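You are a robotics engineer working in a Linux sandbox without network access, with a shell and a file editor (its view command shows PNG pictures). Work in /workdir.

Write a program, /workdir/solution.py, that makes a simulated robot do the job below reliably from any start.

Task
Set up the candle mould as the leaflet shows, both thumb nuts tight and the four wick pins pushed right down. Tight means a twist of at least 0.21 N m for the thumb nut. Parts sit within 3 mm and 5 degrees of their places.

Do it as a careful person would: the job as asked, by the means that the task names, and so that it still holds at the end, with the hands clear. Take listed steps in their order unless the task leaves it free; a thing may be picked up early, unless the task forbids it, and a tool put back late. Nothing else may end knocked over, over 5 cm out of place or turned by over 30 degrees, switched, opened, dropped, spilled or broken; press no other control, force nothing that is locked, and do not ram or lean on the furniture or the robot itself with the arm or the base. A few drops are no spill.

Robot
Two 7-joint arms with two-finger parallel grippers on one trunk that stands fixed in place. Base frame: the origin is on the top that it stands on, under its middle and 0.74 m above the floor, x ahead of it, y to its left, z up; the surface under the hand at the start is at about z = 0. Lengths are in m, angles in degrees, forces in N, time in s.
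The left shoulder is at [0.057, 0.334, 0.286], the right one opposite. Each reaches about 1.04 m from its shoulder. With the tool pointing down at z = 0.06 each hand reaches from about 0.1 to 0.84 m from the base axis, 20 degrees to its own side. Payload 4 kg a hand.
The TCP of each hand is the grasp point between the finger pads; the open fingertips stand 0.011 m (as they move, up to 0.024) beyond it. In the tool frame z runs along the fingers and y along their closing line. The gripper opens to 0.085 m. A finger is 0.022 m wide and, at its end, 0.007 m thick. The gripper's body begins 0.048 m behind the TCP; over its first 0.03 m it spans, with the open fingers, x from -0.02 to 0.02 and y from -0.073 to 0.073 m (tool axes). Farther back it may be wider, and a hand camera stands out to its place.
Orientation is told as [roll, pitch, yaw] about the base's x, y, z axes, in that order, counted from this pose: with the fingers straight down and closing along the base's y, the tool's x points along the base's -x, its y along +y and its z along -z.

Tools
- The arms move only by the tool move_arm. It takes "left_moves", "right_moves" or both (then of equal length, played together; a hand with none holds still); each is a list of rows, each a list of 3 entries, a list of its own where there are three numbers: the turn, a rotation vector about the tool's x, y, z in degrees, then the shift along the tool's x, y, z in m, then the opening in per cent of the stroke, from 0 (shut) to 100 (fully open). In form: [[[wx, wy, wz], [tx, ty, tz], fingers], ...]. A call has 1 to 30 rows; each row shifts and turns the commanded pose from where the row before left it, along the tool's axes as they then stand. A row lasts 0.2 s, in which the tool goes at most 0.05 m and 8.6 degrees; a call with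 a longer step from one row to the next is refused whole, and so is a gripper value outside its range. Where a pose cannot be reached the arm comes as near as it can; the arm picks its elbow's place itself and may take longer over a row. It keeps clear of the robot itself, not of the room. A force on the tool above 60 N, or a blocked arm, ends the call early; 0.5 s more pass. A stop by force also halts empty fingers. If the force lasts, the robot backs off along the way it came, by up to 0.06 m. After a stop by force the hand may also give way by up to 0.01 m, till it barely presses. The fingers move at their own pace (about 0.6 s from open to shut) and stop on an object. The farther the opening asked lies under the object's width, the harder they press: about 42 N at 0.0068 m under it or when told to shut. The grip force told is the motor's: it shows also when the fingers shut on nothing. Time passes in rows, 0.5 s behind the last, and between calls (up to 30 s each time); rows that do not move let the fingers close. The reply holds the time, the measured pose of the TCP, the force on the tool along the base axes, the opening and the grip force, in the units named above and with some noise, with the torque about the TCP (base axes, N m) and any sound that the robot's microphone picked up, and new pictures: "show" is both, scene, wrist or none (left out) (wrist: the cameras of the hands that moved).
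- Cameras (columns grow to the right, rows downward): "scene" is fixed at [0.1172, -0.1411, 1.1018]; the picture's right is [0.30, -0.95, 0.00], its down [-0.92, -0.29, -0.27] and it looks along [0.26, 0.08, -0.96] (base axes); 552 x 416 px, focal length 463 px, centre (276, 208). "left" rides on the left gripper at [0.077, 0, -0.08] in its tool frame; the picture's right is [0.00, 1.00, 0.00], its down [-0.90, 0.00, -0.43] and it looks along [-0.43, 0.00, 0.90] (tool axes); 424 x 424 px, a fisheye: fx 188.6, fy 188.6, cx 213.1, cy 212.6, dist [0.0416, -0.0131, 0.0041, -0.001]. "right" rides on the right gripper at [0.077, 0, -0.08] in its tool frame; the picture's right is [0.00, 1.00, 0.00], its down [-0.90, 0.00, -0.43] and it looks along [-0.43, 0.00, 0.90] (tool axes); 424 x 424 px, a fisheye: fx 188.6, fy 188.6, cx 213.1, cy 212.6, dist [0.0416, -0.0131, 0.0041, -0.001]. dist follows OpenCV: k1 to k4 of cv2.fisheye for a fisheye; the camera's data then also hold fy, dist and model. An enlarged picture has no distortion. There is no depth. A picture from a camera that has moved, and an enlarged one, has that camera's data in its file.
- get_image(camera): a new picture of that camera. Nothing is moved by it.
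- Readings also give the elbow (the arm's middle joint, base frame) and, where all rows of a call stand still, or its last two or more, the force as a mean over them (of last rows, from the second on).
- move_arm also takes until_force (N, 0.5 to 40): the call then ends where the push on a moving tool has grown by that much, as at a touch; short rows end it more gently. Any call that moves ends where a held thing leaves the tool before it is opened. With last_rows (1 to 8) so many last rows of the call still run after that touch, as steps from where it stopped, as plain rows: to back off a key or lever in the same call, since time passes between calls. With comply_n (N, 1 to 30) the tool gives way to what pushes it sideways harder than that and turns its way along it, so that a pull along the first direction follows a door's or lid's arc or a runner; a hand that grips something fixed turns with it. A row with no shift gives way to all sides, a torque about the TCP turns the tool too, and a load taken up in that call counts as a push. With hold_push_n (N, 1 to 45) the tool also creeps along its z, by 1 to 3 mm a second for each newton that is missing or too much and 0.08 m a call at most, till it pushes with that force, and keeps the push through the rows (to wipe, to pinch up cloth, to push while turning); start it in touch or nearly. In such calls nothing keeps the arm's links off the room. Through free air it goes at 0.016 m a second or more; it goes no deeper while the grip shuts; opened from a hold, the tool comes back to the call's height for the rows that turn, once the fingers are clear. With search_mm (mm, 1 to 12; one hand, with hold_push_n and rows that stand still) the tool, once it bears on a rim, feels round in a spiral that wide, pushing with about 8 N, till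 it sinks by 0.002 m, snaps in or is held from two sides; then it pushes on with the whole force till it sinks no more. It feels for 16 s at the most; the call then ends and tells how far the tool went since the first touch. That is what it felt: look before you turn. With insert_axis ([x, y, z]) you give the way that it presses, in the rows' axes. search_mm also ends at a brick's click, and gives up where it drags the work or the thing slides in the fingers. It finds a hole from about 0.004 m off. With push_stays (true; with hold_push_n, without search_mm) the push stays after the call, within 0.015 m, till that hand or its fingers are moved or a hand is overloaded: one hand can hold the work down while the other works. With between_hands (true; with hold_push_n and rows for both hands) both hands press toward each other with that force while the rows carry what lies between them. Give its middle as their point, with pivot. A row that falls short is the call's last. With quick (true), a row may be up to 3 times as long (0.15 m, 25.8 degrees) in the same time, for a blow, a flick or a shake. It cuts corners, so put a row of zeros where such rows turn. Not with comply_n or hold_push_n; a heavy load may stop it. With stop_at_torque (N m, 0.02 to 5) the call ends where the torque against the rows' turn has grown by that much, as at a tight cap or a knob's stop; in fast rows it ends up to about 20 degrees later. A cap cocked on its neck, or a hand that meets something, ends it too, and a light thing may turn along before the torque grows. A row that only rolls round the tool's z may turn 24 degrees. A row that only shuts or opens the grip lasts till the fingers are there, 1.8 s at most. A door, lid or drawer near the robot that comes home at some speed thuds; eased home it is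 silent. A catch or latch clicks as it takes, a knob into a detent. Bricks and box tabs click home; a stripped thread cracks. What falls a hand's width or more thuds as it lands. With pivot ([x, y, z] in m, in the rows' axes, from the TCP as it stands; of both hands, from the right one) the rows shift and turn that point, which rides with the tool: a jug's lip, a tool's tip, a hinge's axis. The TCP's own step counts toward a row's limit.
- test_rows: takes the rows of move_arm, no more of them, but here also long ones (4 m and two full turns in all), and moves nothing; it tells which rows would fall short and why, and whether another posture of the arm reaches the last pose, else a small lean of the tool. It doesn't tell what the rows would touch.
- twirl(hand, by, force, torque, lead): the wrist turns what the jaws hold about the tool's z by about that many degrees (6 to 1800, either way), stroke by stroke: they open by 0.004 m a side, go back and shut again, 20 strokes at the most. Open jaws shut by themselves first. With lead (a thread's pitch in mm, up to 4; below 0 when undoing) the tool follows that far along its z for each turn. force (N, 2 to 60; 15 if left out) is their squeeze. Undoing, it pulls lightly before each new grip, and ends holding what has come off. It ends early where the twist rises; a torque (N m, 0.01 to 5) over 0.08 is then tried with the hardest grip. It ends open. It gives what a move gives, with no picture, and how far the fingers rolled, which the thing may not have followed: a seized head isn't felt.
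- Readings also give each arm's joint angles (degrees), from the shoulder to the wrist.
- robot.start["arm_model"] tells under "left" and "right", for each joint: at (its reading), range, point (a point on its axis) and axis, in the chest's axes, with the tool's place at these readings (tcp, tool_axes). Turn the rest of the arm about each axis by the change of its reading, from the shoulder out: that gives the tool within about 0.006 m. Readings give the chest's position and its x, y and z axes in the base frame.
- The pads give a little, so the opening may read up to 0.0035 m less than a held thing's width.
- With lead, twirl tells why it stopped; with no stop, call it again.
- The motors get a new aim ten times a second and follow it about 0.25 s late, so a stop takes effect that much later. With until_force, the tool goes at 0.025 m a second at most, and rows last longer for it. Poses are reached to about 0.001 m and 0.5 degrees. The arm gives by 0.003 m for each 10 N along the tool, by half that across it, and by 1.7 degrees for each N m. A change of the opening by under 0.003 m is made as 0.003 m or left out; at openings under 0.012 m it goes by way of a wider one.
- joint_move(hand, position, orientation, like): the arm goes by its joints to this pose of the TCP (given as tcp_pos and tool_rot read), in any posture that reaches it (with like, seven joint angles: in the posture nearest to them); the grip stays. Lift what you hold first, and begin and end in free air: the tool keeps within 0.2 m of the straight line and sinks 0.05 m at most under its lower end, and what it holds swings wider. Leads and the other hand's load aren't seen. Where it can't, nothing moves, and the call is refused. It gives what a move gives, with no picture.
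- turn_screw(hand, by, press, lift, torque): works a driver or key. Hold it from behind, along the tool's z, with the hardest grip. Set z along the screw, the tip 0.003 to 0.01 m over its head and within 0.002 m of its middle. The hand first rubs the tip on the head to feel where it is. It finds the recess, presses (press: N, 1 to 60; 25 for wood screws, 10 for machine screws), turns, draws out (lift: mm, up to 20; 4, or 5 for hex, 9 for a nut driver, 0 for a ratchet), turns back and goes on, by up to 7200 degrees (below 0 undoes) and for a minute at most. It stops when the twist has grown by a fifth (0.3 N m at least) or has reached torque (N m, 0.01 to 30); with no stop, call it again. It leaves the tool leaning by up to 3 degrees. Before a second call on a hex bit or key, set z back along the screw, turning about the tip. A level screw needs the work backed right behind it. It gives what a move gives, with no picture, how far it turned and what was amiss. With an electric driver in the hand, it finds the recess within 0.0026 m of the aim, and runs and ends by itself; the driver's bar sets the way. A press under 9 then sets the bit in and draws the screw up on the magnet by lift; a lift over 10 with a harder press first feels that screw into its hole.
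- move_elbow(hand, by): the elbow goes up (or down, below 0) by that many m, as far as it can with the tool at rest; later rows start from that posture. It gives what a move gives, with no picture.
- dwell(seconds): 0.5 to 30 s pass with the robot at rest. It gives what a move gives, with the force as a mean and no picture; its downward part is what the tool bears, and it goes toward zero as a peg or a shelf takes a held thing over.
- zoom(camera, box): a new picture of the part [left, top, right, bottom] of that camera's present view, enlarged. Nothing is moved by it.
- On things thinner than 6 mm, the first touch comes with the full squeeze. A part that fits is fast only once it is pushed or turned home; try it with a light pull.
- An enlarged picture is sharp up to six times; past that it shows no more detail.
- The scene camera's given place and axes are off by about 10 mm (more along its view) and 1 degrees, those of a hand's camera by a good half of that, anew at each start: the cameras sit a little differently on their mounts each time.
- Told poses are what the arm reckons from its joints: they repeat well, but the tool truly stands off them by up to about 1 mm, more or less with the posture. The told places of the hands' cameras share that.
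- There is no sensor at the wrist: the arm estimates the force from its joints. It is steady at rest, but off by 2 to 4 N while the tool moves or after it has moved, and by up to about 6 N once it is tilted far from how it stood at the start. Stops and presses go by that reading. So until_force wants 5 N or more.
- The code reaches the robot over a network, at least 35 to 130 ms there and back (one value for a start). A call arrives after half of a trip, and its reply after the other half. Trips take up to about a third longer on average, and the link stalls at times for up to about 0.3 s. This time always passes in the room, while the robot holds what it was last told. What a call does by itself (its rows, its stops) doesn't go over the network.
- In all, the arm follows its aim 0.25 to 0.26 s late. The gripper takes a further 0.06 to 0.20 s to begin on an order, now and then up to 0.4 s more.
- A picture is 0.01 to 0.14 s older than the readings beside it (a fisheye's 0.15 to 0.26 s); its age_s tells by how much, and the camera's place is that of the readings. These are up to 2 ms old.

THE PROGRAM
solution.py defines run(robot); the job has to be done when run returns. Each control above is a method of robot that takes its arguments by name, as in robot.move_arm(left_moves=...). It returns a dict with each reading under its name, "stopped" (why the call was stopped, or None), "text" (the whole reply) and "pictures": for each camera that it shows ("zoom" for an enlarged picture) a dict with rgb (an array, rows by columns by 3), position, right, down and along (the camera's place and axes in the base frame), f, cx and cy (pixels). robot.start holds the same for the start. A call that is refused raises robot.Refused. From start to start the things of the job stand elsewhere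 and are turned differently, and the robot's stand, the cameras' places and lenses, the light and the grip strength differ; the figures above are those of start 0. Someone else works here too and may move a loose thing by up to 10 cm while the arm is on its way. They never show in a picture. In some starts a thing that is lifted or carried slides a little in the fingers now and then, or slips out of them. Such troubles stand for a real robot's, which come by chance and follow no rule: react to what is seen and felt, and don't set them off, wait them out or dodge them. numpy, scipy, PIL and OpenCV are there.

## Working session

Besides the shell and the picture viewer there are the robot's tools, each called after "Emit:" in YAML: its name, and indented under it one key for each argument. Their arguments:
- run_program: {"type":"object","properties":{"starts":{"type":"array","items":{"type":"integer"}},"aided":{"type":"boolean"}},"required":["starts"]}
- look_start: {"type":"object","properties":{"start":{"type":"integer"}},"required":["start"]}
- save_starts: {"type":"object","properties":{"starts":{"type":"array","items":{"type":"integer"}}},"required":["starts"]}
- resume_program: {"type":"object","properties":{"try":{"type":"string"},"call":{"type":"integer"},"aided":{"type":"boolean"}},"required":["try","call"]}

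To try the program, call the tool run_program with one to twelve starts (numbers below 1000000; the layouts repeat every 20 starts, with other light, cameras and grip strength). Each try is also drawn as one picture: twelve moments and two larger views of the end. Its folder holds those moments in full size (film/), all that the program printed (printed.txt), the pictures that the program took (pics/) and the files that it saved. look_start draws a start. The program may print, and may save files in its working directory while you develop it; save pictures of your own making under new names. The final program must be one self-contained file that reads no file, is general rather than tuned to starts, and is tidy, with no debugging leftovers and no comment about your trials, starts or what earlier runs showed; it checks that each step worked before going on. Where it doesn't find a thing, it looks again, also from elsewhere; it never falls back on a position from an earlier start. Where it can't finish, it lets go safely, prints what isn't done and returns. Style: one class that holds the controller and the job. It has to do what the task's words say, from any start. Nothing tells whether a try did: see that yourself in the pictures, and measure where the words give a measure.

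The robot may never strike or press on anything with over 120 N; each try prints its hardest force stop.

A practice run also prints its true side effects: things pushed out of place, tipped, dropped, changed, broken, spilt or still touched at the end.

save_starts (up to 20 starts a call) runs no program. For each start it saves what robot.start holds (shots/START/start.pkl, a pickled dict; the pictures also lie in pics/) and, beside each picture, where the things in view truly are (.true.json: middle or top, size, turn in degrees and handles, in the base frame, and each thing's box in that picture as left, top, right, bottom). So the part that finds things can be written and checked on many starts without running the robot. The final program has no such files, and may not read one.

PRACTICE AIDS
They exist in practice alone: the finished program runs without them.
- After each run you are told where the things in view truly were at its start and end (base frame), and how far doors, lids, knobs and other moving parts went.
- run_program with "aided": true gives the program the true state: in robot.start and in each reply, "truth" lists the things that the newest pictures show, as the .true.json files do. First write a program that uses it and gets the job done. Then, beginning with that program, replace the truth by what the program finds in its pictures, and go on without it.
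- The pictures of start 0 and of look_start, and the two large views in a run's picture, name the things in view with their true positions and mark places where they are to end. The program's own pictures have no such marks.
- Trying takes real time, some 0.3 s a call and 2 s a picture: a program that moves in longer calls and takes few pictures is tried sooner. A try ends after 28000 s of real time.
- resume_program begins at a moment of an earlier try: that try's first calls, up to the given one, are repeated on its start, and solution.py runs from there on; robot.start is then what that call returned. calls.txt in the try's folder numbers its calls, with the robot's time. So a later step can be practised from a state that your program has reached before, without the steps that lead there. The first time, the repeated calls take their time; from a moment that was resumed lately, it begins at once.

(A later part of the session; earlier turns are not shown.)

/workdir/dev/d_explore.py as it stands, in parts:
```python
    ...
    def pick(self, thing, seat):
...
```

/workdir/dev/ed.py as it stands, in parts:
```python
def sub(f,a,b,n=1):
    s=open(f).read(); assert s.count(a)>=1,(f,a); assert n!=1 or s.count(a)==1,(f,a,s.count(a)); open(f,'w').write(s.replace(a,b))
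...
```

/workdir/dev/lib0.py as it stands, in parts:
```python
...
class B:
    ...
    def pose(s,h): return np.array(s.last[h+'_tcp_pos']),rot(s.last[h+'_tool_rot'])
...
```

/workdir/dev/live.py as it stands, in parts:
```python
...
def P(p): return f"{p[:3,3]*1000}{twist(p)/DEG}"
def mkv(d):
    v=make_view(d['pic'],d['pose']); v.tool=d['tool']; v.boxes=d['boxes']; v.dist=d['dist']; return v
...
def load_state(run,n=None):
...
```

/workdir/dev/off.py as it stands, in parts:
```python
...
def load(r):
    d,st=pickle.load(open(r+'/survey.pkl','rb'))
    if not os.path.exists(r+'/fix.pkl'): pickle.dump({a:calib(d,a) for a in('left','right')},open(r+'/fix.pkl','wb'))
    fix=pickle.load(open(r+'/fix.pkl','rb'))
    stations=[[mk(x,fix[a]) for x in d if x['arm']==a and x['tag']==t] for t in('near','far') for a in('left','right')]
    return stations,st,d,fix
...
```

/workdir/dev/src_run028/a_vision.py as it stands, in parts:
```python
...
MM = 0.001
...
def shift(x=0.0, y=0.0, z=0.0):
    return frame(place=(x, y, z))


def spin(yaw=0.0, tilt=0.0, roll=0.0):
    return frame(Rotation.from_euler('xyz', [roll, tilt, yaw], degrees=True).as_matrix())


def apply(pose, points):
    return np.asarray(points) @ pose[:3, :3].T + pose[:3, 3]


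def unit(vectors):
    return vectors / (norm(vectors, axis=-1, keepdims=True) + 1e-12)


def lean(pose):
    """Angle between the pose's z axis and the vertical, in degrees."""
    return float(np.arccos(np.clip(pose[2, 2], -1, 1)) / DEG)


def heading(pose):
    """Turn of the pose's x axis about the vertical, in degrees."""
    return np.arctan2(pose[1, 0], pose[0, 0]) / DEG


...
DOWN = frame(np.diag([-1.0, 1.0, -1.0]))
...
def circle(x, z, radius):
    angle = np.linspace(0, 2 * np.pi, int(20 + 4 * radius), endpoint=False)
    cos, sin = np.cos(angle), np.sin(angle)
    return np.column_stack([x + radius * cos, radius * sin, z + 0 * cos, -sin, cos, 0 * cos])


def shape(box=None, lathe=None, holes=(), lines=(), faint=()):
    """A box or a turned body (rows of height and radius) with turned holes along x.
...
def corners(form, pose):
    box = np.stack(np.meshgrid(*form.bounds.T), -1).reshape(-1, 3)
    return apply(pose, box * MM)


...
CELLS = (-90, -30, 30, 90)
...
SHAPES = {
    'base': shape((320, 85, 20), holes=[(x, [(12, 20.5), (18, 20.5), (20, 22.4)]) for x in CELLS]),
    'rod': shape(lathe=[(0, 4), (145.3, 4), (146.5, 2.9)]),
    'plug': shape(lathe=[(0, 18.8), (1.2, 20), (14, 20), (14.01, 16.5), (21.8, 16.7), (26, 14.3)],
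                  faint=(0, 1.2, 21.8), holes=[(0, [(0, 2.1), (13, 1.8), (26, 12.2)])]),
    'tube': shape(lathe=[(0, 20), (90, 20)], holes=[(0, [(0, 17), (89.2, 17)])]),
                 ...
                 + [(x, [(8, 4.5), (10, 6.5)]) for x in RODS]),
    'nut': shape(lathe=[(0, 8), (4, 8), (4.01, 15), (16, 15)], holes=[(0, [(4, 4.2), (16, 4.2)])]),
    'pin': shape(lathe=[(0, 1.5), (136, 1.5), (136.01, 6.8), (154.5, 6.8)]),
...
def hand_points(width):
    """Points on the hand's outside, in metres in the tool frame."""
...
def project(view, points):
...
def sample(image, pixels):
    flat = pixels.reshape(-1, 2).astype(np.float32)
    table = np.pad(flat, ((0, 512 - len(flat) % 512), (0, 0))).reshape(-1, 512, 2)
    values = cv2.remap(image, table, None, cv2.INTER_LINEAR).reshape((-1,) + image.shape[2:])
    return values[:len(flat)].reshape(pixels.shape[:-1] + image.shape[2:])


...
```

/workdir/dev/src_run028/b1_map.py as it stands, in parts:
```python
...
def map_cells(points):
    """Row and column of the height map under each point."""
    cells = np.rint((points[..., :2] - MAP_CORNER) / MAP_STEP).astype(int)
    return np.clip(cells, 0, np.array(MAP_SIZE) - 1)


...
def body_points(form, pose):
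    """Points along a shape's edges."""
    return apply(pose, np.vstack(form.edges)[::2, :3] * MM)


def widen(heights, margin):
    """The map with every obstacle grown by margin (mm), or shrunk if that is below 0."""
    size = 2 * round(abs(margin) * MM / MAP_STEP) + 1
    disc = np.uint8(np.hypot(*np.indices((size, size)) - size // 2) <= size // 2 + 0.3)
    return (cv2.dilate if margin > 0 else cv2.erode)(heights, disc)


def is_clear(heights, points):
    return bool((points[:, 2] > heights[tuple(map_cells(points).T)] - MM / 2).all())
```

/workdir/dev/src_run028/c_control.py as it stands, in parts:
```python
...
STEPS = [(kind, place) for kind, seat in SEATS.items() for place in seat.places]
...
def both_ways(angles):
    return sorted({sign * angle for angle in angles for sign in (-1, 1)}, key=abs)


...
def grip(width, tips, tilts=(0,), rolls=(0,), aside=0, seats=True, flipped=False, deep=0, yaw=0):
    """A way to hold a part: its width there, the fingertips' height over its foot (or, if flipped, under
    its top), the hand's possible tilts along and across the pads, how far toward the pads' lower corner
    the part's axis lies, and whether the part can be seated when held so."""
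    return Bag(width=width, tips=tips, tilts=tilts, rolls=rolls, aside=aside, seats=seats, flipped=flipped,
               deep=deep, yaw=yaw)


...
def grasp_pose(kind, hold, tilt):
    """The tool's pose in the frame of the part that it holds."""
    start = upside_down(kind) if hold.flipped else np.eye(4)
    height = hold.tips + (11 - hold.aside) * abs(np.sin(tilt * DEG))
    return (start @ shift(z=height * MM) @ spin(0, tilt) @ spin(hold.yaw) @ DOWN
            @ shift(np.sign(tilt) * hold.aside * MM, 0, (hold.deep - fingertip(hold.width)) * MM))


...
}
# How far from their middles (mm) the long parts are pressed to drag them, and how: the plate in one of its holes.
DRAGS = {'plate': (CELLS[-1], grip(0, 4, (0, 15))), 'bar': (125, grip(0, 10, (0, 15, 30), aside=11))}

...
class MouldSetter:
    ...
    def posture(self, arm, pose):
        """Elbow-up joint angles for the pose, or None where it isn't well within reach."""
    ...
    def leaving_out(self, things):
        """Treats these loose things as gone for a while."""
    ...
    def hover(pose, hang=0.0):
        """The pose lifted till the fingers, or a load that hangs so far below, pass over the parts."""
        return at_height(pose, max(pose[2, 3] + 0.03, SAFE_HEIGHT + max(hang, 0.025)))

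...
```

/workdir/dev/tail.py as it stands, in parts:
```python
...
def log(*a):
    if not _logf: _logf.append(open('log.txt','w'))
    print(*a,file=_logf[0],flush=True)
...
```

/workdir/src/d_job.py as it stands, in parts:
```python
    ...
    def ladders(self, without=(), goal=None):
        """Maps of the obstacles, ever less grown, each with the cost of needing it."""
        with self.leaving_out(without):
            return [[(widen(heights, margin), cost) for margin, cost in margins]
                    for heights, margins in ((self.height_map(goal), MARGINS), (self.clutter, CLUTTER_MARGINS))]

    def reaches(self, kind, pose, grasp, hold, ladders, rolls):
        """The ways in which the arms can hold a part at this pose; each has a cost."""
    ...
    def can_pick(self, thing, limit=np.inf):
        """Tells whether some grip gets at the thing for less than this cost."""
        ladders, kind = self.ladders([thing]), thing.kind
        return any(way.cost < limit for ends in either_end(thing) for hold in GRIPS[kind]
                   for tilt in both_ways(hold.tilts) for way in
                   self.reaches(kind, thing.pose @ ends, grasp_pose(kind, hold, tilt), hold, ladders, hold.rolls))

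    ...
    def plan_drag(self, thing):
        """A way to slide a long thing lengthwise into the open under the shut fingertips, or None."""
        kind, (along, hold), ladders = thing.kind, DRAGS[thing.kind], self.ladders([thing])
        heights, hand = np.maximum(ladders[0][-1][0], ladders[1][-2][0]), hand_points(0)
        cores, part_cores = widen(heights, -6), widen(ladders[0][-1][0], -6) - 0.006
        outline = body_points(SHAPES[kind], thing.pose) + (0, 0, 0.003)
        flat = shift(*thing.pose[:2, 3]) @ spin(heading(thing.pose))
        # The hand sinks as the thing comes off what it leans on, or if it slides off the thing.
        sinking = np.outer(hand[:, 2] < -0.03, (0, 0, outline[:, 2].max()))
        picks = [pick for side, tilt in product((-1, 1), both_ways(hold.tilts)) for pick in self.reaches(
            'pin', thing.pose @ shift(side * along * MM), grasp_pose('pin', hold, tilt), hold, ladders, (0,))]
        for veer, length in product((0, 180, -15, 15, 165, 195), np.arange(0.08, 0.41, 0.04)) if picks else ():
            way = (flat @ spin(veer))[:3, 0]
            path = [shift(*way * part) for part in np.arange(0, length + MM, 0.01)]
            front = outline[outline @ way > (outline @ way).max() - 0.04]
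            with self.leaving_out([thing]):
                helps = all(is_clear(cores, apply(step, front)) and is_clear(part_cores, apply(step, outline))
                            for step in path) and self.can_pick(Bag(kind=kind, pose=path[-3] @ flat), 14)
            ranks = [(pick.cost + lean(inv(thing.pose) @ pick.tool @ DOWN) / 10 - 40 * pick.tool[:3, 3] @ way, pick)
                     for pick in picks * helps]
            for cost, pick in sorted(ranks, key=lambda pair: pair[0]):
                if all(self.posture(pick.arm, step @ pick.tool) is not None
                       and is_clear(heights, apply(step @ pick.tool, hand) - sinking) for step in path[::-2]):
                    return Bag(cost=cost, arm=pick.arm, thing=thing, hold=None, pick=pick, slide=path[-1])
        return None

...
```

```bash
cd /workdir/runs/028_start263 && cat > /tmp/nut.py <<'E'
exec(open('/workdir/dev/live.py').read())
d=pickle.load(open('t0637.pkl','rb'))
vs=[mkv(x) for x in d[0]]
def score(z,r,c=(.2576,-.2369)):
    tot=0
    for v in vs:
        pts=apply(shift(*c),circle(0,z,r)[:,:3]*MM); uv=project(v,pts); n=unit(uv-uv.mean(0))
        g=norm(sample(v.gx,uv)*n[:,:1]+sample(v.gy,uv)*n[:,1:],axis=1); tot+=np.sqrt(g).mean()
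    return tot
zs=np.arange(-1,20,.5); rs=np.arange(3,17,.2)
M=np.array([[score(z,r) for r in rs] for z in zs])
from scipy.ndimage import maximum_filter
pk=(M==maximum_filter(M,(5,5)))
for i,j in sorted(zip(*np.nonzero(pk)),key=lambda p:-M[p])[:8]: print(zs[i],round(rs[j],1),round(M[i,j],1))
ims=[]
for v in vs:
    im=((v.rgb[:,:,::-1]/255.)**.7*255).astype(np.uint8).copy(); c=project(v,np.array([[.2576,-.2369,.008]]))[0].astype(int)
    im=cv2.resize(im[c[1]-80:c[1]+80,c[0]-80:c[0]+80],None,fx=3,fy=3,interpolation=cv2.INTER_CUBIC)
    for z,r,col in ((0,15,(255,0,0)),(8,15,(0,255,0)),(8,9,(0,255,255)),(16,9,(0,0,255)),(16,4.2,(255,0,255)),(0,4.2,(255,255,0))):
        for u in project(v,apply(shift(.2576,-.2369),circle(0,z,r)[::2,:3]*MM)): cv2.circle(im,tuple(((u-c+80+.5)*3-.5).round().astype(int)),1,col,-1)
    ims.append(im)
cv2.imwrite('/workdir/v/a.png',np.hstack(ims))
E
python /tmp/nut.py
```

```text
13.0 5.4 147.0
10.5 4.8 147.0
8.0 15.2 141.5
2.5 3.0 121.4
3.5 6.8 87.0
6.0 7.4 84.8
12.5 9.0 77.9
19.5 11.4 77.2
```

View /workdir/v/a.png

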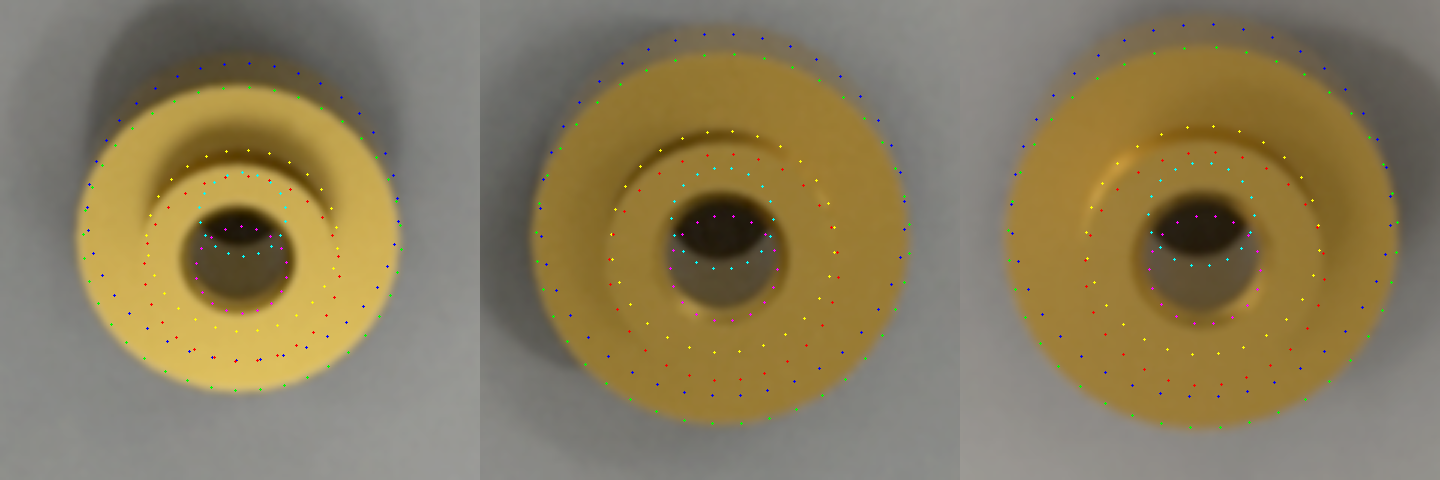

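```bash
cd /workdir && python - <<'E'
import glob,re,collections,numpy as np
best=collections.OrderedDict()
for f in sorted(glob.glob('runs/02[4678]_start*/log.txt')):
    for l in open(f):
        m=re.match(r'\s+fit (look_in_hand|locate) (\w+) #(\d+) \[([^\]]*)\]\[([^\]]*)\] m([\d.]+) n(\d+)',l)
        if m:
            k=(m[1],m[2],f.split('/')[1],m[3]); best[k]=max(best.get(k,(0,0)),(float(m[6]),int(m[7])))
by=collections.defaultdict(list)
for k,v in best.items(): by[k[:2]].append((v,k[2:]))
for k,v in sorted(by.items()):
    ms=np.array([x[0][0] for x in v]); print(k,len(v),np.percentile(ms,[1,5,25,50]).round(2),[(x[0],x[1][0][9:],x[1][1]) for x in sorted(v) if '272' not in x[1][0] or k[1]!='plate'][:5])
E
```

```text
('locate', 'bar') 100 [0.78 0.84 0.89 0.91] [((0.76, 728), '277', '886'), ((0.78, 716), '228', '532'), ((0.8, 435), '228', '570'), ((0.82, 359), '274', '440'), ((0.83, 406), '277', '924')]
('locate', 'nut') 175 [0.49 0.8  0.85 0.88] [((0.04, 6), '278', '578'), ((0.06, 8), '278', '577'), ((0.64, 65), '252', '785'), ((0.69, 69), '252', '767'), ((0.71, 80), '257', '720')]
('locate', 'pin') 250 [0.75 0.82 0.87 0.88] [((0.57, 76), '247', '780'), ((0.72, 90), '201', '583'), ((0.75, 96), '220', '712'), ((0.76, 99), '239', '592'), ((0.76, 101), '220', '709')]
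('locate', 'plate') 78 [0.14 0.75 0.91 0.93] [((0.09, 115), '202', '365'), ((0.15, 176), '202', '368'), ((0.87, 899), '211', '372'), ((0.88, 884), '236', '468'), ((0.89, 867), '259', '425')]
('locate', 'plug') 383 [0.05 0.78 0.85 0.88] [((0.04, 10), '228', '128'), ((0.04, 11), '232', '111'), ((0.04, 11), '238', '177'), ((0.05, 14), '261', '121'), ((0.05, 18), '275', '175')]
('locate', 'spacer') 156 [0.08 0.82 0.86 0.92] [((0.06, 9), '204', '456'), ((0.07, 9), '259', '531'), ((0.08, 10), '204', '457'), ((0.1, 18), '259', '530'), ((0.8, 105), '204', '453')]
('locate', 'tube') 306 [0.68 0.87 0.93 0.96] [((0.42, 10), '238', '423'), ((0.6, 147), '277', '515'), ((0.67, 200), '277', '518'), ((0.68, 169), '257', '400'), ((0.7, 132), '238', '426')]
('look_in_hand', 'bar') 144 [0.75 0.79 0.82 0.85] [((0.67, 112), '239', '457'), ((0.74, 126), '257', '604'), ((0.76, 146), '211', '486'), ((0.78, 135), '204', '534'), ((0.78, 155), '252', '563')]
('look_in_hand', 'nut') 333 [0.83 0.9  0.94 0.96] [((0.74, 119), '252', '795'), ((0.76, 67), '257', '728'), ((0.77, 86), '252', '775'), ((0.82, 107), '252', '711'), ((0.85, 112), '255', '691')]
('look_in_hand', 'pin') 595 [0.43 0.52 0.64 0.7 ] [((0.39, 69), '253', '941'), ((0.4, 22), '239', '744'), ((0.4, 28), '266', '1120'), ((0.41, 27), '266', '1123'), ((0.43, 27), '247', '809')]
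('look_in_hand', 'plate') 161 [0.18 0.63 0.76 0.8 ] [((0.63, 149), '263', '421'), ((0.63, 150), '263', '415'), ((0.64, 154), '263', '412'), ((0.67, 161), '263', '434'), ((0.68, 161), '263', '408')]
('look_in_hand', 'plug') 602 [0.74 0.79 0.83 0.86] [((0.7, 209), '220', '183'), ((0.73, 175), '210', '161'), ((0.73, 214), '253', '245'), ((0.74, 170), '277', '133'), ((0.74, 179), '277', '131')]
('look_in_hand', 'spacer') 291 [0.73 0.79 0.83 0.86] [((0.71, 60), '253', '552'), ((0.71, 68), '202', '458'), ((0.73, 80), '252', '536'), ((0.73, 80), '253', '612'), ((0.74, 51), '255', '617')]
('look_in_hand', 'tube') 581 [0.75 0.81 0.87 0.9 ] [((0.67, 131), '277', '369'), ((0.71, 137), '277', '362'), ((0.72, 154), '277', '372'), ((0.73, 154), '263', '280'), ((0.74, 84), '238', '444')]
```

```bash
cd /workdir && cat > /tmp/t261.py <<'E'
exec(open('/workdir/dev/live.py').read())
s=load_state('028_start261')
thing=[t for t in s.loose if t.kind=='bar'][0]
self=s
for nb in (11,4):
  s.built=STEPS[:nb]
  for z in (0.0053,0):
    thing.pose[2,3]=z
    kind, (along, hold), ladders = thing.kind, DRAGS[thing.kind], self.ladders([thing])
    for off in (0,-4,-7):
      for al in (125,145):
        picks = [(side,tilt,pick) for side, tilt in product((-1, 1), both_ways((0,15,30,45))) for pick in self.reaches(
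            'pin', thing.pose @ shift(side * al * MM,off*MM), grasp_pose('pin', hold, tilt), hold, ladders, (0,))]
        print(nb,z,off,al,len(picks),sorted({(sd,t,p.arm.name[0],round(p.cost)) for sd,t,p in picks})[:8])
E
python /tmp/t261.py
```

```text
11 0.0053 0 125 0 []
11 0.0053 0 145 0 []
11 0.0053 -4 125 3 [(-1, 30, 'r', 7), (-1, 30, 'r', 14), (1, 30, 'l', 14)]
11 0.0053 -4 145 4 [(-1, 30, 'r', 7), (-1, 30, 'r', 14), (1, 30, 'l', 14)]
11 0.0053 -7 125 7 [(-1, 30, 'r', 4), (1, 30, 'l', 7), (1, 30, 'l', 14), (1, 30, 'r', 5), (1, 30, 'r', 12)]
11 0.0053 -7 145 13 [(-1, 30, 'r', 3), (-1, 30, 'r', 7), (-1, 30, 'r', 16), (1, -45, 'l', 12), (1, 30, 'l', 7), (1, 30, 'l', 12), (1, 30, 'l', 14), (1, 30, 'r', 12)]
11 0 0 125 0 []
11 0 0 145 0 []
11 0 -4 125 0 []
11 0 -4 145 0 []
11 0 -7 125 0 []
11 0 -7 145 0 []
4 0.0053 0 125 1 [(-1, 30, 'r', 14)]
4 0.0053 0 145 0 []
4 0.0053 -4 125 4 [(-1, 30, 'r', 7), (-1, 30, 'r', 14), (1, 30, 'l', 14)]
4 0.0053 -4 145 5 [(-1, 30, 'l', 12), (-1, 30, 'r', 7), (-1, 30, 'r', 14), (1, 30, 'l', 14)]
4 0.0053 -7 125 38 [(-1, -45, 'l', 12), (-1, -45, 'r', 12), (-1, -30, 'l', 12), (-1, -30, 'r', 12), (-1, -15, 'l', 12), (-1, -15, 'r', 12), (-1, 0, 'l', 12), (-1, 0, 'r', 12)]
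4 0.0053 -7 145 17 [(-1, 30, 'l', 5), (-1, 30, 'l', 12), (-1, 30, 'r', 3), (-1, 30, 'r', 7), (-1, 30, 'r', 16), (-1, 45, 'l', 12), (-1, 45, 'r', 14), (1, -45, 'l', 12)]
4 0 0 125 0 []
4 0 0 145 0 []
4 0 -4 125 0 []
4 0 -4 145 0 []
4 0 -7 125 0 []
4 0 -7 145 0 []
```

```bash
cd /workdir && cat > /tmp/t261.py <<'E'
exec(open('/workdir/dev/live.py').read())
s=load_state('028_start261')
thing=[t for t in s.loose if t.kind=='bar'][0]
self=s
s.built=STEPS[:4]; thing.pose[2,3]=0
kind, (along, hold), ladders = thing.kind, DRAGS[thing.kind], self.ladders([thing])
opened = np.vstack([hand_points(0), hand_points(12)])
for side in (-1,1):
 for yaw,tilt in ((90,0),(270,0),(0,0),(90,30),(270,30)):
  tool=thing.pose@shift(side*.125,-.007)@spin(yaw)@grasp_pose('pin',hold,tilt)
  pts=apply(tool,opened)
  out=[]
  for L in ladders:
    bad=pts[:,2]<=L[-1][0][tuple(map_cells(pts).T)]-.0005
    out.append((bad.sum(),np.round(apply(inv(thing.pose),pts[bad]).mean(0)*1000) if bad.any() else '',L[-1][0][tuple(map_cells(pts[bad]).T)].max() if bad.any() else ''))
  print(side,yaw,tilt,out,[s.posture(a,tool) is not None for a in s.arms])
print(apply(inv(thing.pose),corners(SHAPES['base'],s.base))*1000)
E
python /tmp/t261.py
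```

```text
-1 90 0 [(np.int64(19), array([-144.,   46.,  125.]), np.float32(0.16607249)), (np.int64(0), '', '')] [True, True]
-1 270 0 [(np.int64(45), array([-145.,   49.,  134.]), np.float32(0.16607249)), (np.int64(0), '', '')] [True, True]
-1 0 0 [(np.int64(80), array([-137.,   36.,   72.]), np.float32(0.16607249)), (np.int64(0), '', '')] [True, True]
-1 90 30 [(np.int64(109), array([-149.,   51.,  109.]), np.float32(0.16607249)), (np.int64(0), '', '')] [True, False]
-1 270 30 [(np.int64(0), '', ''), (np.int64(0), '', '')] [False, False]
1 90 0 [(np.int64(46), array([127.,  44., 124.]), np.float32(0.16607207)), (np.int64(0), '', '')] [True, True]
1 270 0 [(np.int64(32), array([128.,  45., 121.]), np.float32(0.16607207)), (np.int64(0), '', '')] [True, True]
1 0 0 [(np.int64(146), array([127.,  39.,  75.]), np.float32(0.16607207)), (np.int64(0), '', '')] [True, True]
1 90 30 [(np.int64(140), array([127.,  50., 104.]), np.float32(0.16607207)), (np.int64(0), '', '')] [True, True]
1 270 30 [(np.int64(14), array([127.,   8.,  18.]), np.float32(0.019572524)), (np.int64(0), '', '')] [True, True]
[[-169.9    9.4   -1.6]
 [-170.     9.4   18.4]
 [ 150.1    8.5    0.6]
 [ 149.9    8.5   20.6]
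 [-169.7   94.4   -1.6]
 [-169.8   94.4   18.4]
 [ 150.3   93.5    0.6]
 [ 150.2   93.5   20.6]]
```

```bash
cd /workdir && cp -r src dev/src_run028b 2>/dev/null; cat dev/ed.py; cat > /tmp/e1.py <<'E'
exec(open('dev/ed.py').read())
# nut shape
sub(A,"""'nut': shape(lathe=[(0, 8), (4, 8), (4.01, 15), (16, 15)], holes=[(0, [(4, 4.2), (16, 4.2)])]),""",
"""'nut': shape(lathe=[(0, 9), (4, 9), (4.01, 15), (16, 15)], holes=[(0, [(0, 5.3), (1.2, 4.3), (16, 4.2)])]),""")
# drags
sub(C,"""# How far from their middles (mm) the long parts are pressed to drag them, and how: the plate in one of its holes.
DRAGS = {'plate': (CELLS[-1], grip(0, 4, (0, 15))), 'bar': (125, grip(0, 10, (0, 15, 30), aside=11))}""",
"""# How far along and across them (mm) the long parts may be pressed to drag them, and how: the plate in a hole.
DRAGS = {'plate': ((CELLS[-1],), (0,), grip(0, 4, (0, 15))),
         'bar': ((125, 0), (0, 6), grip(0, 10, (0, 15, 30, 35, 40), aside=11))}""")
sub(D,"""kind, (along, hold), ladders = thing.kind, DRAGS[thing.kind], self.ladders([thing])""","""kind, (along, across, hold), ladders = thing.kind, DRAGS[thing.kind], self.ladders([thing])""")
sub(D,"""        picks = [pick for side, tilt in product((-1, 1), both_ways(hold.tilts)) for pick in self.reaches(
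            'pin', thing.pose @ shift(side * along * MM), grasp_pose('pin', hold, tilt), hold, ladders, (0,))]""",
"""        picks = [pick for x, y, tilt in product(*map(both_ways, (along, across, hold.tilts))) for pick in self.reaches(
            'pin', thing.pose @ shift(x * MM, y * MM), grasp_pose('pin', hold, tilt), hold, ladders, (0,))]""")
E
python /tmp/e1.py; cat > /tmp/t261.py <<'E'
exec(open('/workdir/dev/live.py').read())
s=load_state('028_start261')
thing=[t for t in s.loose if t.kind=='bar'][0]
for nb in (11,4):
  s.built=STEPS[:nb]
  for z,dx in ((0,0),(0,.0015),(0.002,0),(0,.008)):
    thing.pose=shift(.4374+dx,-.0501,z)@spin(92.5)
    t=time.process_time(); p=s.plan_drag(thing)
    print(nb,z,dx,round(time.process_time()-t,1),p and (p.arm.name,round(p.cost,1),round(p.pick.cost,1),P(inv(thing.pose)@p.pick.tool@DOWN),p.slide[:3,3]*1000))
E
python /tmp/t261.py
```

```text
def sub(f,a,b,n=1):
    s=open(f).read(); assert s.count(a)>=1,(f,a); assert n!=1 or s.count(a)==1,(f,a,s.count(a)); open(f,'w').write(s.replace(a,b))
A,C,D,B='src/a_vision.py','src/c_control.py','src/d_job.py','src/b2_survey.py'
11 0 0 0.6 None
11 0 0.0015 0.6 None
11 0.002 0 0.5 None
11 0 0.008 1.2 ('left', np.float64(6.2), np.float64(5.0), '[128.1  -9.7  36.2][ 15.3  32.7 -48.4]', array([ -8.7, 199.8,   0. ]))
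4 0 0 0.9 None
4 0 0.0015 3.1 ('left', np.float64(0.6), np.float64(1.0), '[ -0.8 -10.3  36.2][-10.5  12.5  79.5]', array([ 26. , 117.2,   0. ]))
4 0.002 0 1.1 None
4 0 0.008 3.4 ('left', np.float64(2.8), np.float64(5.0), '[125.   -6.   34.2][ 0.  0. 90.]', array([ -8.7, 199.8,   0. ]))
```

```bash
cd /workdir && cat > /tmp/t261.py <<'E'
exec(open('/workdir/dev/live.py').read())
self=s=load_state('028_start261')
thing=[t for t in s.loose if t.kind=='bar'][0]
for nb,dx in ((11,0),(11,.0015),(4,0)):
        s.built=STEPS[:nb]; thing.pose=shift(.4374+dx,-.0501,0)@spin(92.5)
        kind, (along, across, hold), ladders = thing.kind, DRAGS[thing.kind], self.ladders([thing])
        heights, hand = np.maximum(ladders[0][-1][0], ladders[1][-2][0]), hand_points(0)
        cores, part_cores = widen(heights, -6), widen(ladders[0][-1][0], -6) - 0.006
        outline = body_points(SHAPES[kind], thing.pose) + (0, 0, 0.003)
        flat = shift(*thing.pose[:2, 3]) @ spin(heading(thing.pose))
        sinking = np.outer(hand[:, 2] < -0.03, (0, 0, outline[:, 2].max()))
        picks = [pick for x, y, tilt in product(*map(both_ways, (along, across, hold.tilts))) for pick in self.reaches(
            'pin', thing.pose @ shift(x * MM, y * MM), grasp_pose('pin', hold, tilt), hold, ladders, (0,))]
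        print(nb,dx,len(picks),[(p.arm.name[0],round(p.cost),np.round((inv(thing.pose)@p.tool)[:3,3]*1000).astype(int).tolist(),round(lean(p.tool@DOWN))) for p in picks][:8])
        for veer, length in product((0, 180), (.2,.28)):
            way = (flat @ spin(veer))[:3, 0]
            path = [shift(*way * part) for part in np.arange(0, length + MM, 0.01)]
            front = outline[outline @ way > (outline @ way).max() - 0.04]
            with self.leaving_out([thing]):
                print('  ',veer,length,all(is_clear(cores, apply(step, front)) for step in path),all(is_clear(part_cores, apply(step, outline)) for step in path),self.can_pick(Bag(kind=kind, pose=path[-3] @ flat), 14),
                  sum(all(self.posture(pick.arm, step @ pick.tool) is not None for step in path[::-2]) for pick in picks),
                  sum(all(is_clear(heights, apply(step @ pick.tool, hand) - sinking) for step in path[::-2]) for pick in picks),
                  sum(all(is_clear(heights, apply(step @ pick.tool, hand)) for step in path[::-2]) for pick in picks))
E
python /tmp/t261.py
```

```text
11 0 0 []
   0 0.2 True False True 0 0 0
   0 0.28 True False True 0 0 0
   180 0.2 False False False 0 0 0
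   180 0.28 False False False 0 0 0
11 0.0015 0 []
   0 0.2 True True True 0 0 0
   0 0.28 True True True 0 0 0
   180 0.2 False False False 0 0 0
   180 0.28 False False False 0 0 0
4 0 45 [('l', 12, [0, -4, 36], 15), ('r', 12, [0, -4, 36], 15), ('l', 12, [1, -4, 36], 15), ('r', 12, [1, -4, 36], 15), ('l', 12, [0, -4, 36], 15), ('r', 12, [0, -4, 36], 15), ('l', 12, [1, -4, 36], 15), ('r', 12, [1, -4, 36], 15)]
   0 0.2 True False True 39 0 0
   0 0.28 True False True 36 0 0
   180 0.2 False False False 37 0 0
   180 0.28 False False False 19 0 0
```

```bash
cd /workdir && cat > /tmp/t261.py <<'E'
exec(open('/workdir/dev/live.py').read())
self=s=load_state('028_start261')
thing=[t for t in s.loose if t.kind=='bar'][0]
thing.pose=shift(.4389,-.0501,0)@spin(92.5)
kind, (along, across, hold), ladders = thing.kind, DRAGS[thing.kind], self.ladders([thing])
opened = np.vstack([hand_points(0), hand_points(12)])
for x in (.125,0):
 for yaw,tilt in ((270,25),(270,30),(270,35),(270,40),(90,-20),(90,-25),(90,-30),(90,-35),(90,-40)):
  tool=thing.pose@shift(x,-.006)@spin(yaw)@grasp_pose('pin',hold,tilt)
  pts=apply(tool,opened)
  out=[]
  for L in ladders:
    bad=pts[:,2]<=L[-1][0][tuple(map_cells(pts).T)]-.0005
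    out.append((int(bad.sum()),np.round(apply(inv(thing.pose),pts[bad]).mean(0)*1000) if bad.any() else '',np.round(apply(inv(tool),pts[bad]).mean(0)*1000) if bad.any() else '',round(float(L[-1][0][tuple(map_cells(pts[bad]).T)].max()),3) if bad.any() else ''))
  ab=s.hover(tool,tool[2,3])
  print(x,yaw,tilt,out,[s.posture(a,tool) is not None for a in s.arms],[s.posture(a,ab) is not None for a in s.arms])
print(np.degrees(s.arms[0].limits))
E
python /tmp/t261.py
```

```text
0.125 270 25 [(28, array([126.,  22.,  56.]), array([34.,  1., -5.]), 0.166), (0, '', '', '')] [True, True] [True, True]
0.125 270 30 [(12, array([125.,   9.,  19.]), array([ 7., -0., 24.]), 0.02), (0, '', '', '')] [True, True] [True, False]
0.125 270 35 [(250, array([ 124., -216.,  250.]), array([ -45.,   -1., -293.]), 0.272), (0, '', '', '')] [True, True] [True, False]
0.125 270 40 [(1892, array([ 123., -194.,  190.]), array([ -40.,   -2., -235.]), 0.272), (0, '', '', '')] [True, False] [True, False]
0.125 90 -20 [(267, array([ 124., -115.,   87.]), array([ 87.,   1., -85.]), 0.124), (0, '', '', '')] [True, True] [True, True]
0.125 90 -25 [(446, array([ 124., -128.,   85.]), array([ 90.,   1., -96.]), 0.139), (0, '', '', '')] [True, True] [True, True]
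0.125 90 -30 [(1034, array([ 124., -142.,   99.]), array([  84.,    1., -121.]), 0.165), (0, '', '', '')] [True, True] [True, False]
0.125 90 -35 [(1742, array([ 124., -158.,  118.]), array([  74.,    1., -151.]), 0.272), (0, '', '', '')] [True, True] [True, False]
0.125 90 -40 [(3360, array([ 124., -178.,  143.]), array([  57.,    1., -188.]), 0.272), (0, '', '', '')] [True, False] [True, False]
0 270 25 [(24, array([ 1., 10., 17.]), array([ 7.,  1., 24.]), 0.02), (0, '', '', '')] [True, True] [True, True]
0 270 30 [(13, array([ 1.,  9., 19.]), array([ 6.,  1., 24.]), 0.02), (0, '', '', '')] [True, True] [True, True]
0 270 35 [(488, array([  -2., -200.,  230.]), array([ -44.,   -2., -268.]), 0.272), (0, '', '', '')] [True, True] [False, True]
0 270 40 [(2368, array([  -1., -185.,  180.]), array([ -39.,   -1., -221.]), 0.272), (0, '', '', '')] [True, True] [False, False]
0 90 -20 [(367, array([  -0., -116.,   90.]), array([ 87.,   0., -88.]), 0.136), (0, '', '', '')] [True, True] [True, True]
0 90 -25 [(620, array([  -3., -128.,   93.]), array([  87.,    3., -102.]), 0.155), (0, '', '', '')] [True, True] [True, True]
0 90 -30 [(1227, array([  -1., -140.,  102.]), array([  81.,    1., -122.]), 0.177), (0, '', '', '')] [True, True] [True, True]
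0 90 -35 [(2166, array([  -1., -158.,  127.]), array([  69.,    1., -159.]), 0.272), (0, '', '', '')] [True, True] [False, True]
0 90 -40 [(3794, array([  -1., -175.,  143.]), array([  55.,    1., -186.]), 0.272), (0, '', '', '')] [True, True] [False, False]
[[-175.  175.]
 [-126.  126.]
 [-175.  175.]
 [   2.  145.]
 [-175.  175.]
 [-117.  117.]
 [-175.  175.]]
```

```bash
cd /workdir && cat > /tmp/e1.py <<'E'
exec(open('dev/ed.py').read())
sub(C,"grip(0, 10, (0, 15, 30, 35, 40), aside=11)","grip(0, 12, (0, 15, 25, 30, 35), aside=11)")
sub(D,"cores, part_cores = widen(heights, -6), widen(ladders[0][-1][0], -6) - 0.006","cores, part_cores = widen(heights, -6), widen(ladders[0][-1][0], -8) - 0.006")
E
python /tmp/e1.py; cat > /tmp/t261.py <<'E'
exec(open('/workdir/dev/live.py').read())
s=load_state('028_start261')
thing=[t for t in s.loose if t.kind=='bar'][0]
for nb in (11,4):
  s.built=STEPS[:nb]
  for z,dx in ((0,0),(0,.0015),(0.002,0),(0,.008),(0,.015)):
    thing.pose=shift(.4374+dx,-.0501,z)@spin(92.5)
    t=time.process_time(); p=s.plan_drag(thing)
    print(nb,z,dx,round(time.process_time()-t,1),p and (p.arm.name,round(p.cost,1),round(p.pick.cost,1),P(inv(thing.pose)@p.pick.tool@DOWN),p.slide[:3,3]*1000))
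E
python /tmp/t261.py
```

```text
11 0 0 0.6 None
11 0 0.0015 2.8 None
11 0.002 0 1.2 ('left', np.float64(10.8), np.float64(5.0), '[ 0.  -8.6 38.5][ 23.5  23.5 -87.8]', array([ -8.7, 199.8,   0. ]))
11 0 0.008 1.3 ('left', np.float64(3.7), np.float64(2.5), '[128.1  -9.7  38.2][ 15.3  32.7 -48.4]', array([ -8.7, 199.8,   0. ]))
11 0 0.015 1.7 ('left', np.float64(1.3), np.float64(1.0), '[125.2  -6.2  38.6][ 10.9  23.4 -49.2]', array([ -8.7, 199.8,   0. ]))
4 0 0 3.8 ('left', np.float64(4.6), np.float64(5.0), '[ -1.5 -10.1  38.2][-9.2 13.1 69.6]', array([ 26. , 117.2,   0. ]))
4 0 0.0015 4.3 ('left', np.float64(0.6), np.float64(1.0), '[ -0.8 -10.3  38.2][-10.5  12.5  79.5]', array([ 26. , 117.2,   0. ]))
4 0.002 0 4.8 ('left', np.float64(10.8), np.float64(5.0), '[ 0.  -8.6 38.5][ 23.5  23.5 -87.8]', array([ -8.7, 199.8,   0. ]))
4 0 0.008 4.4 ('left', np.float64(2.8), np.float64(5.0), '[125.   -6.   36.2][ 0.  0. 90.]', array([ -8.7, 199.8,   0. ]))
4 0 0.015 6.5 ('left', np.float64(-1.2), np.float64(1.0), '[125.   -6.   36.2][ 0.  0. 60.]', array([ -8.7, 199.8,   0. ]))
```

```bash
cd /workdir && cat > /tmp/e1.py <<'E'
exec(open('dev/ed.py').read())
sub(C,"(0, 6), grip(0, 12, (0, 15, 25, 30, 35), aside=11)","(0, 7), grip(0, 13.5, (0, 15, 25, 30, 35), aside=11)")
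E
python /tmp/e1.py; python /tmp/t261.py | cut -c1-150
```

```text
11 0 0 1.2 ('left', np.float64(10.8), np.float64(5.0), '[ 0.  -9.6 40. ][ 23.5  23.5 -87.8]', array([ -8.7, 199.8,   0. ]))
11 0 0.0015 1.2 ('left', np.float64(8.3), np.float64(2.5), '[ 0.  -9.6 40. ][ 23.5  23.5 -87.8]', array([ -8.7, 199.8,   0. ]))
11 0.002 0 1.2 ('left', np.float64(6.8), np.float64(1.0), '[ 0.  -9.6 40. ][ 23.5  23.5 -87.8]', array([ -8.7, 199.8,   0. ]))
11 0 0.008 1.4 ('left', np.float64(1.7), np.float64(1.0), '[126.3  -9.2  40. ][ 15.7  27.2 -58.6]', array([ -8.7, 199.8,   0. ]))
11 0 0.015 1.7 ('left', np.float64(1.3), np.float64(1.0), '[125.2  -7.2  40.1][ 10.9  23.4 -49.2]', array([ -8.7, 199.8,   0. ]))
4 0 0 4.2 ('left', np.float64(10.8), np.float64(5.0), '[ 0.  -9.6 40. ][ 23.5  23.5 -87.8]', array([ -8.7, 199.8,   0. ]))
4 0 0.0015 5.0 ('left', np.float64(8.3), np.float64(2.5), '[ 0.  -9.6 40. ][ 23.5  23.5 -87.8]', array([ -8.7, 199.8,   0. ]))
4 0.002 0 5.6 ('left', np.float64(6.8), np.float64(1.0), '[ 0.  -9.6 40. ][ 23.5  23.5 -87.8]', array([ -8.7, 199.8,   0. ]))
4 0 0.008 6.1 ('left', np.float64(0.3), np.float64(2.5), '[125.   -7.   37.7][ 0.  0. 90.]', array([ -8.7, 199.8,   0. ]))
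4 0 0.015 7.2 ('left', np.float64(-1.2), np.float64(1.0), '[125.   -7.   37.7][ 0.  0. 30.]', array([ -8.7, 199.8,   0. ]))
```

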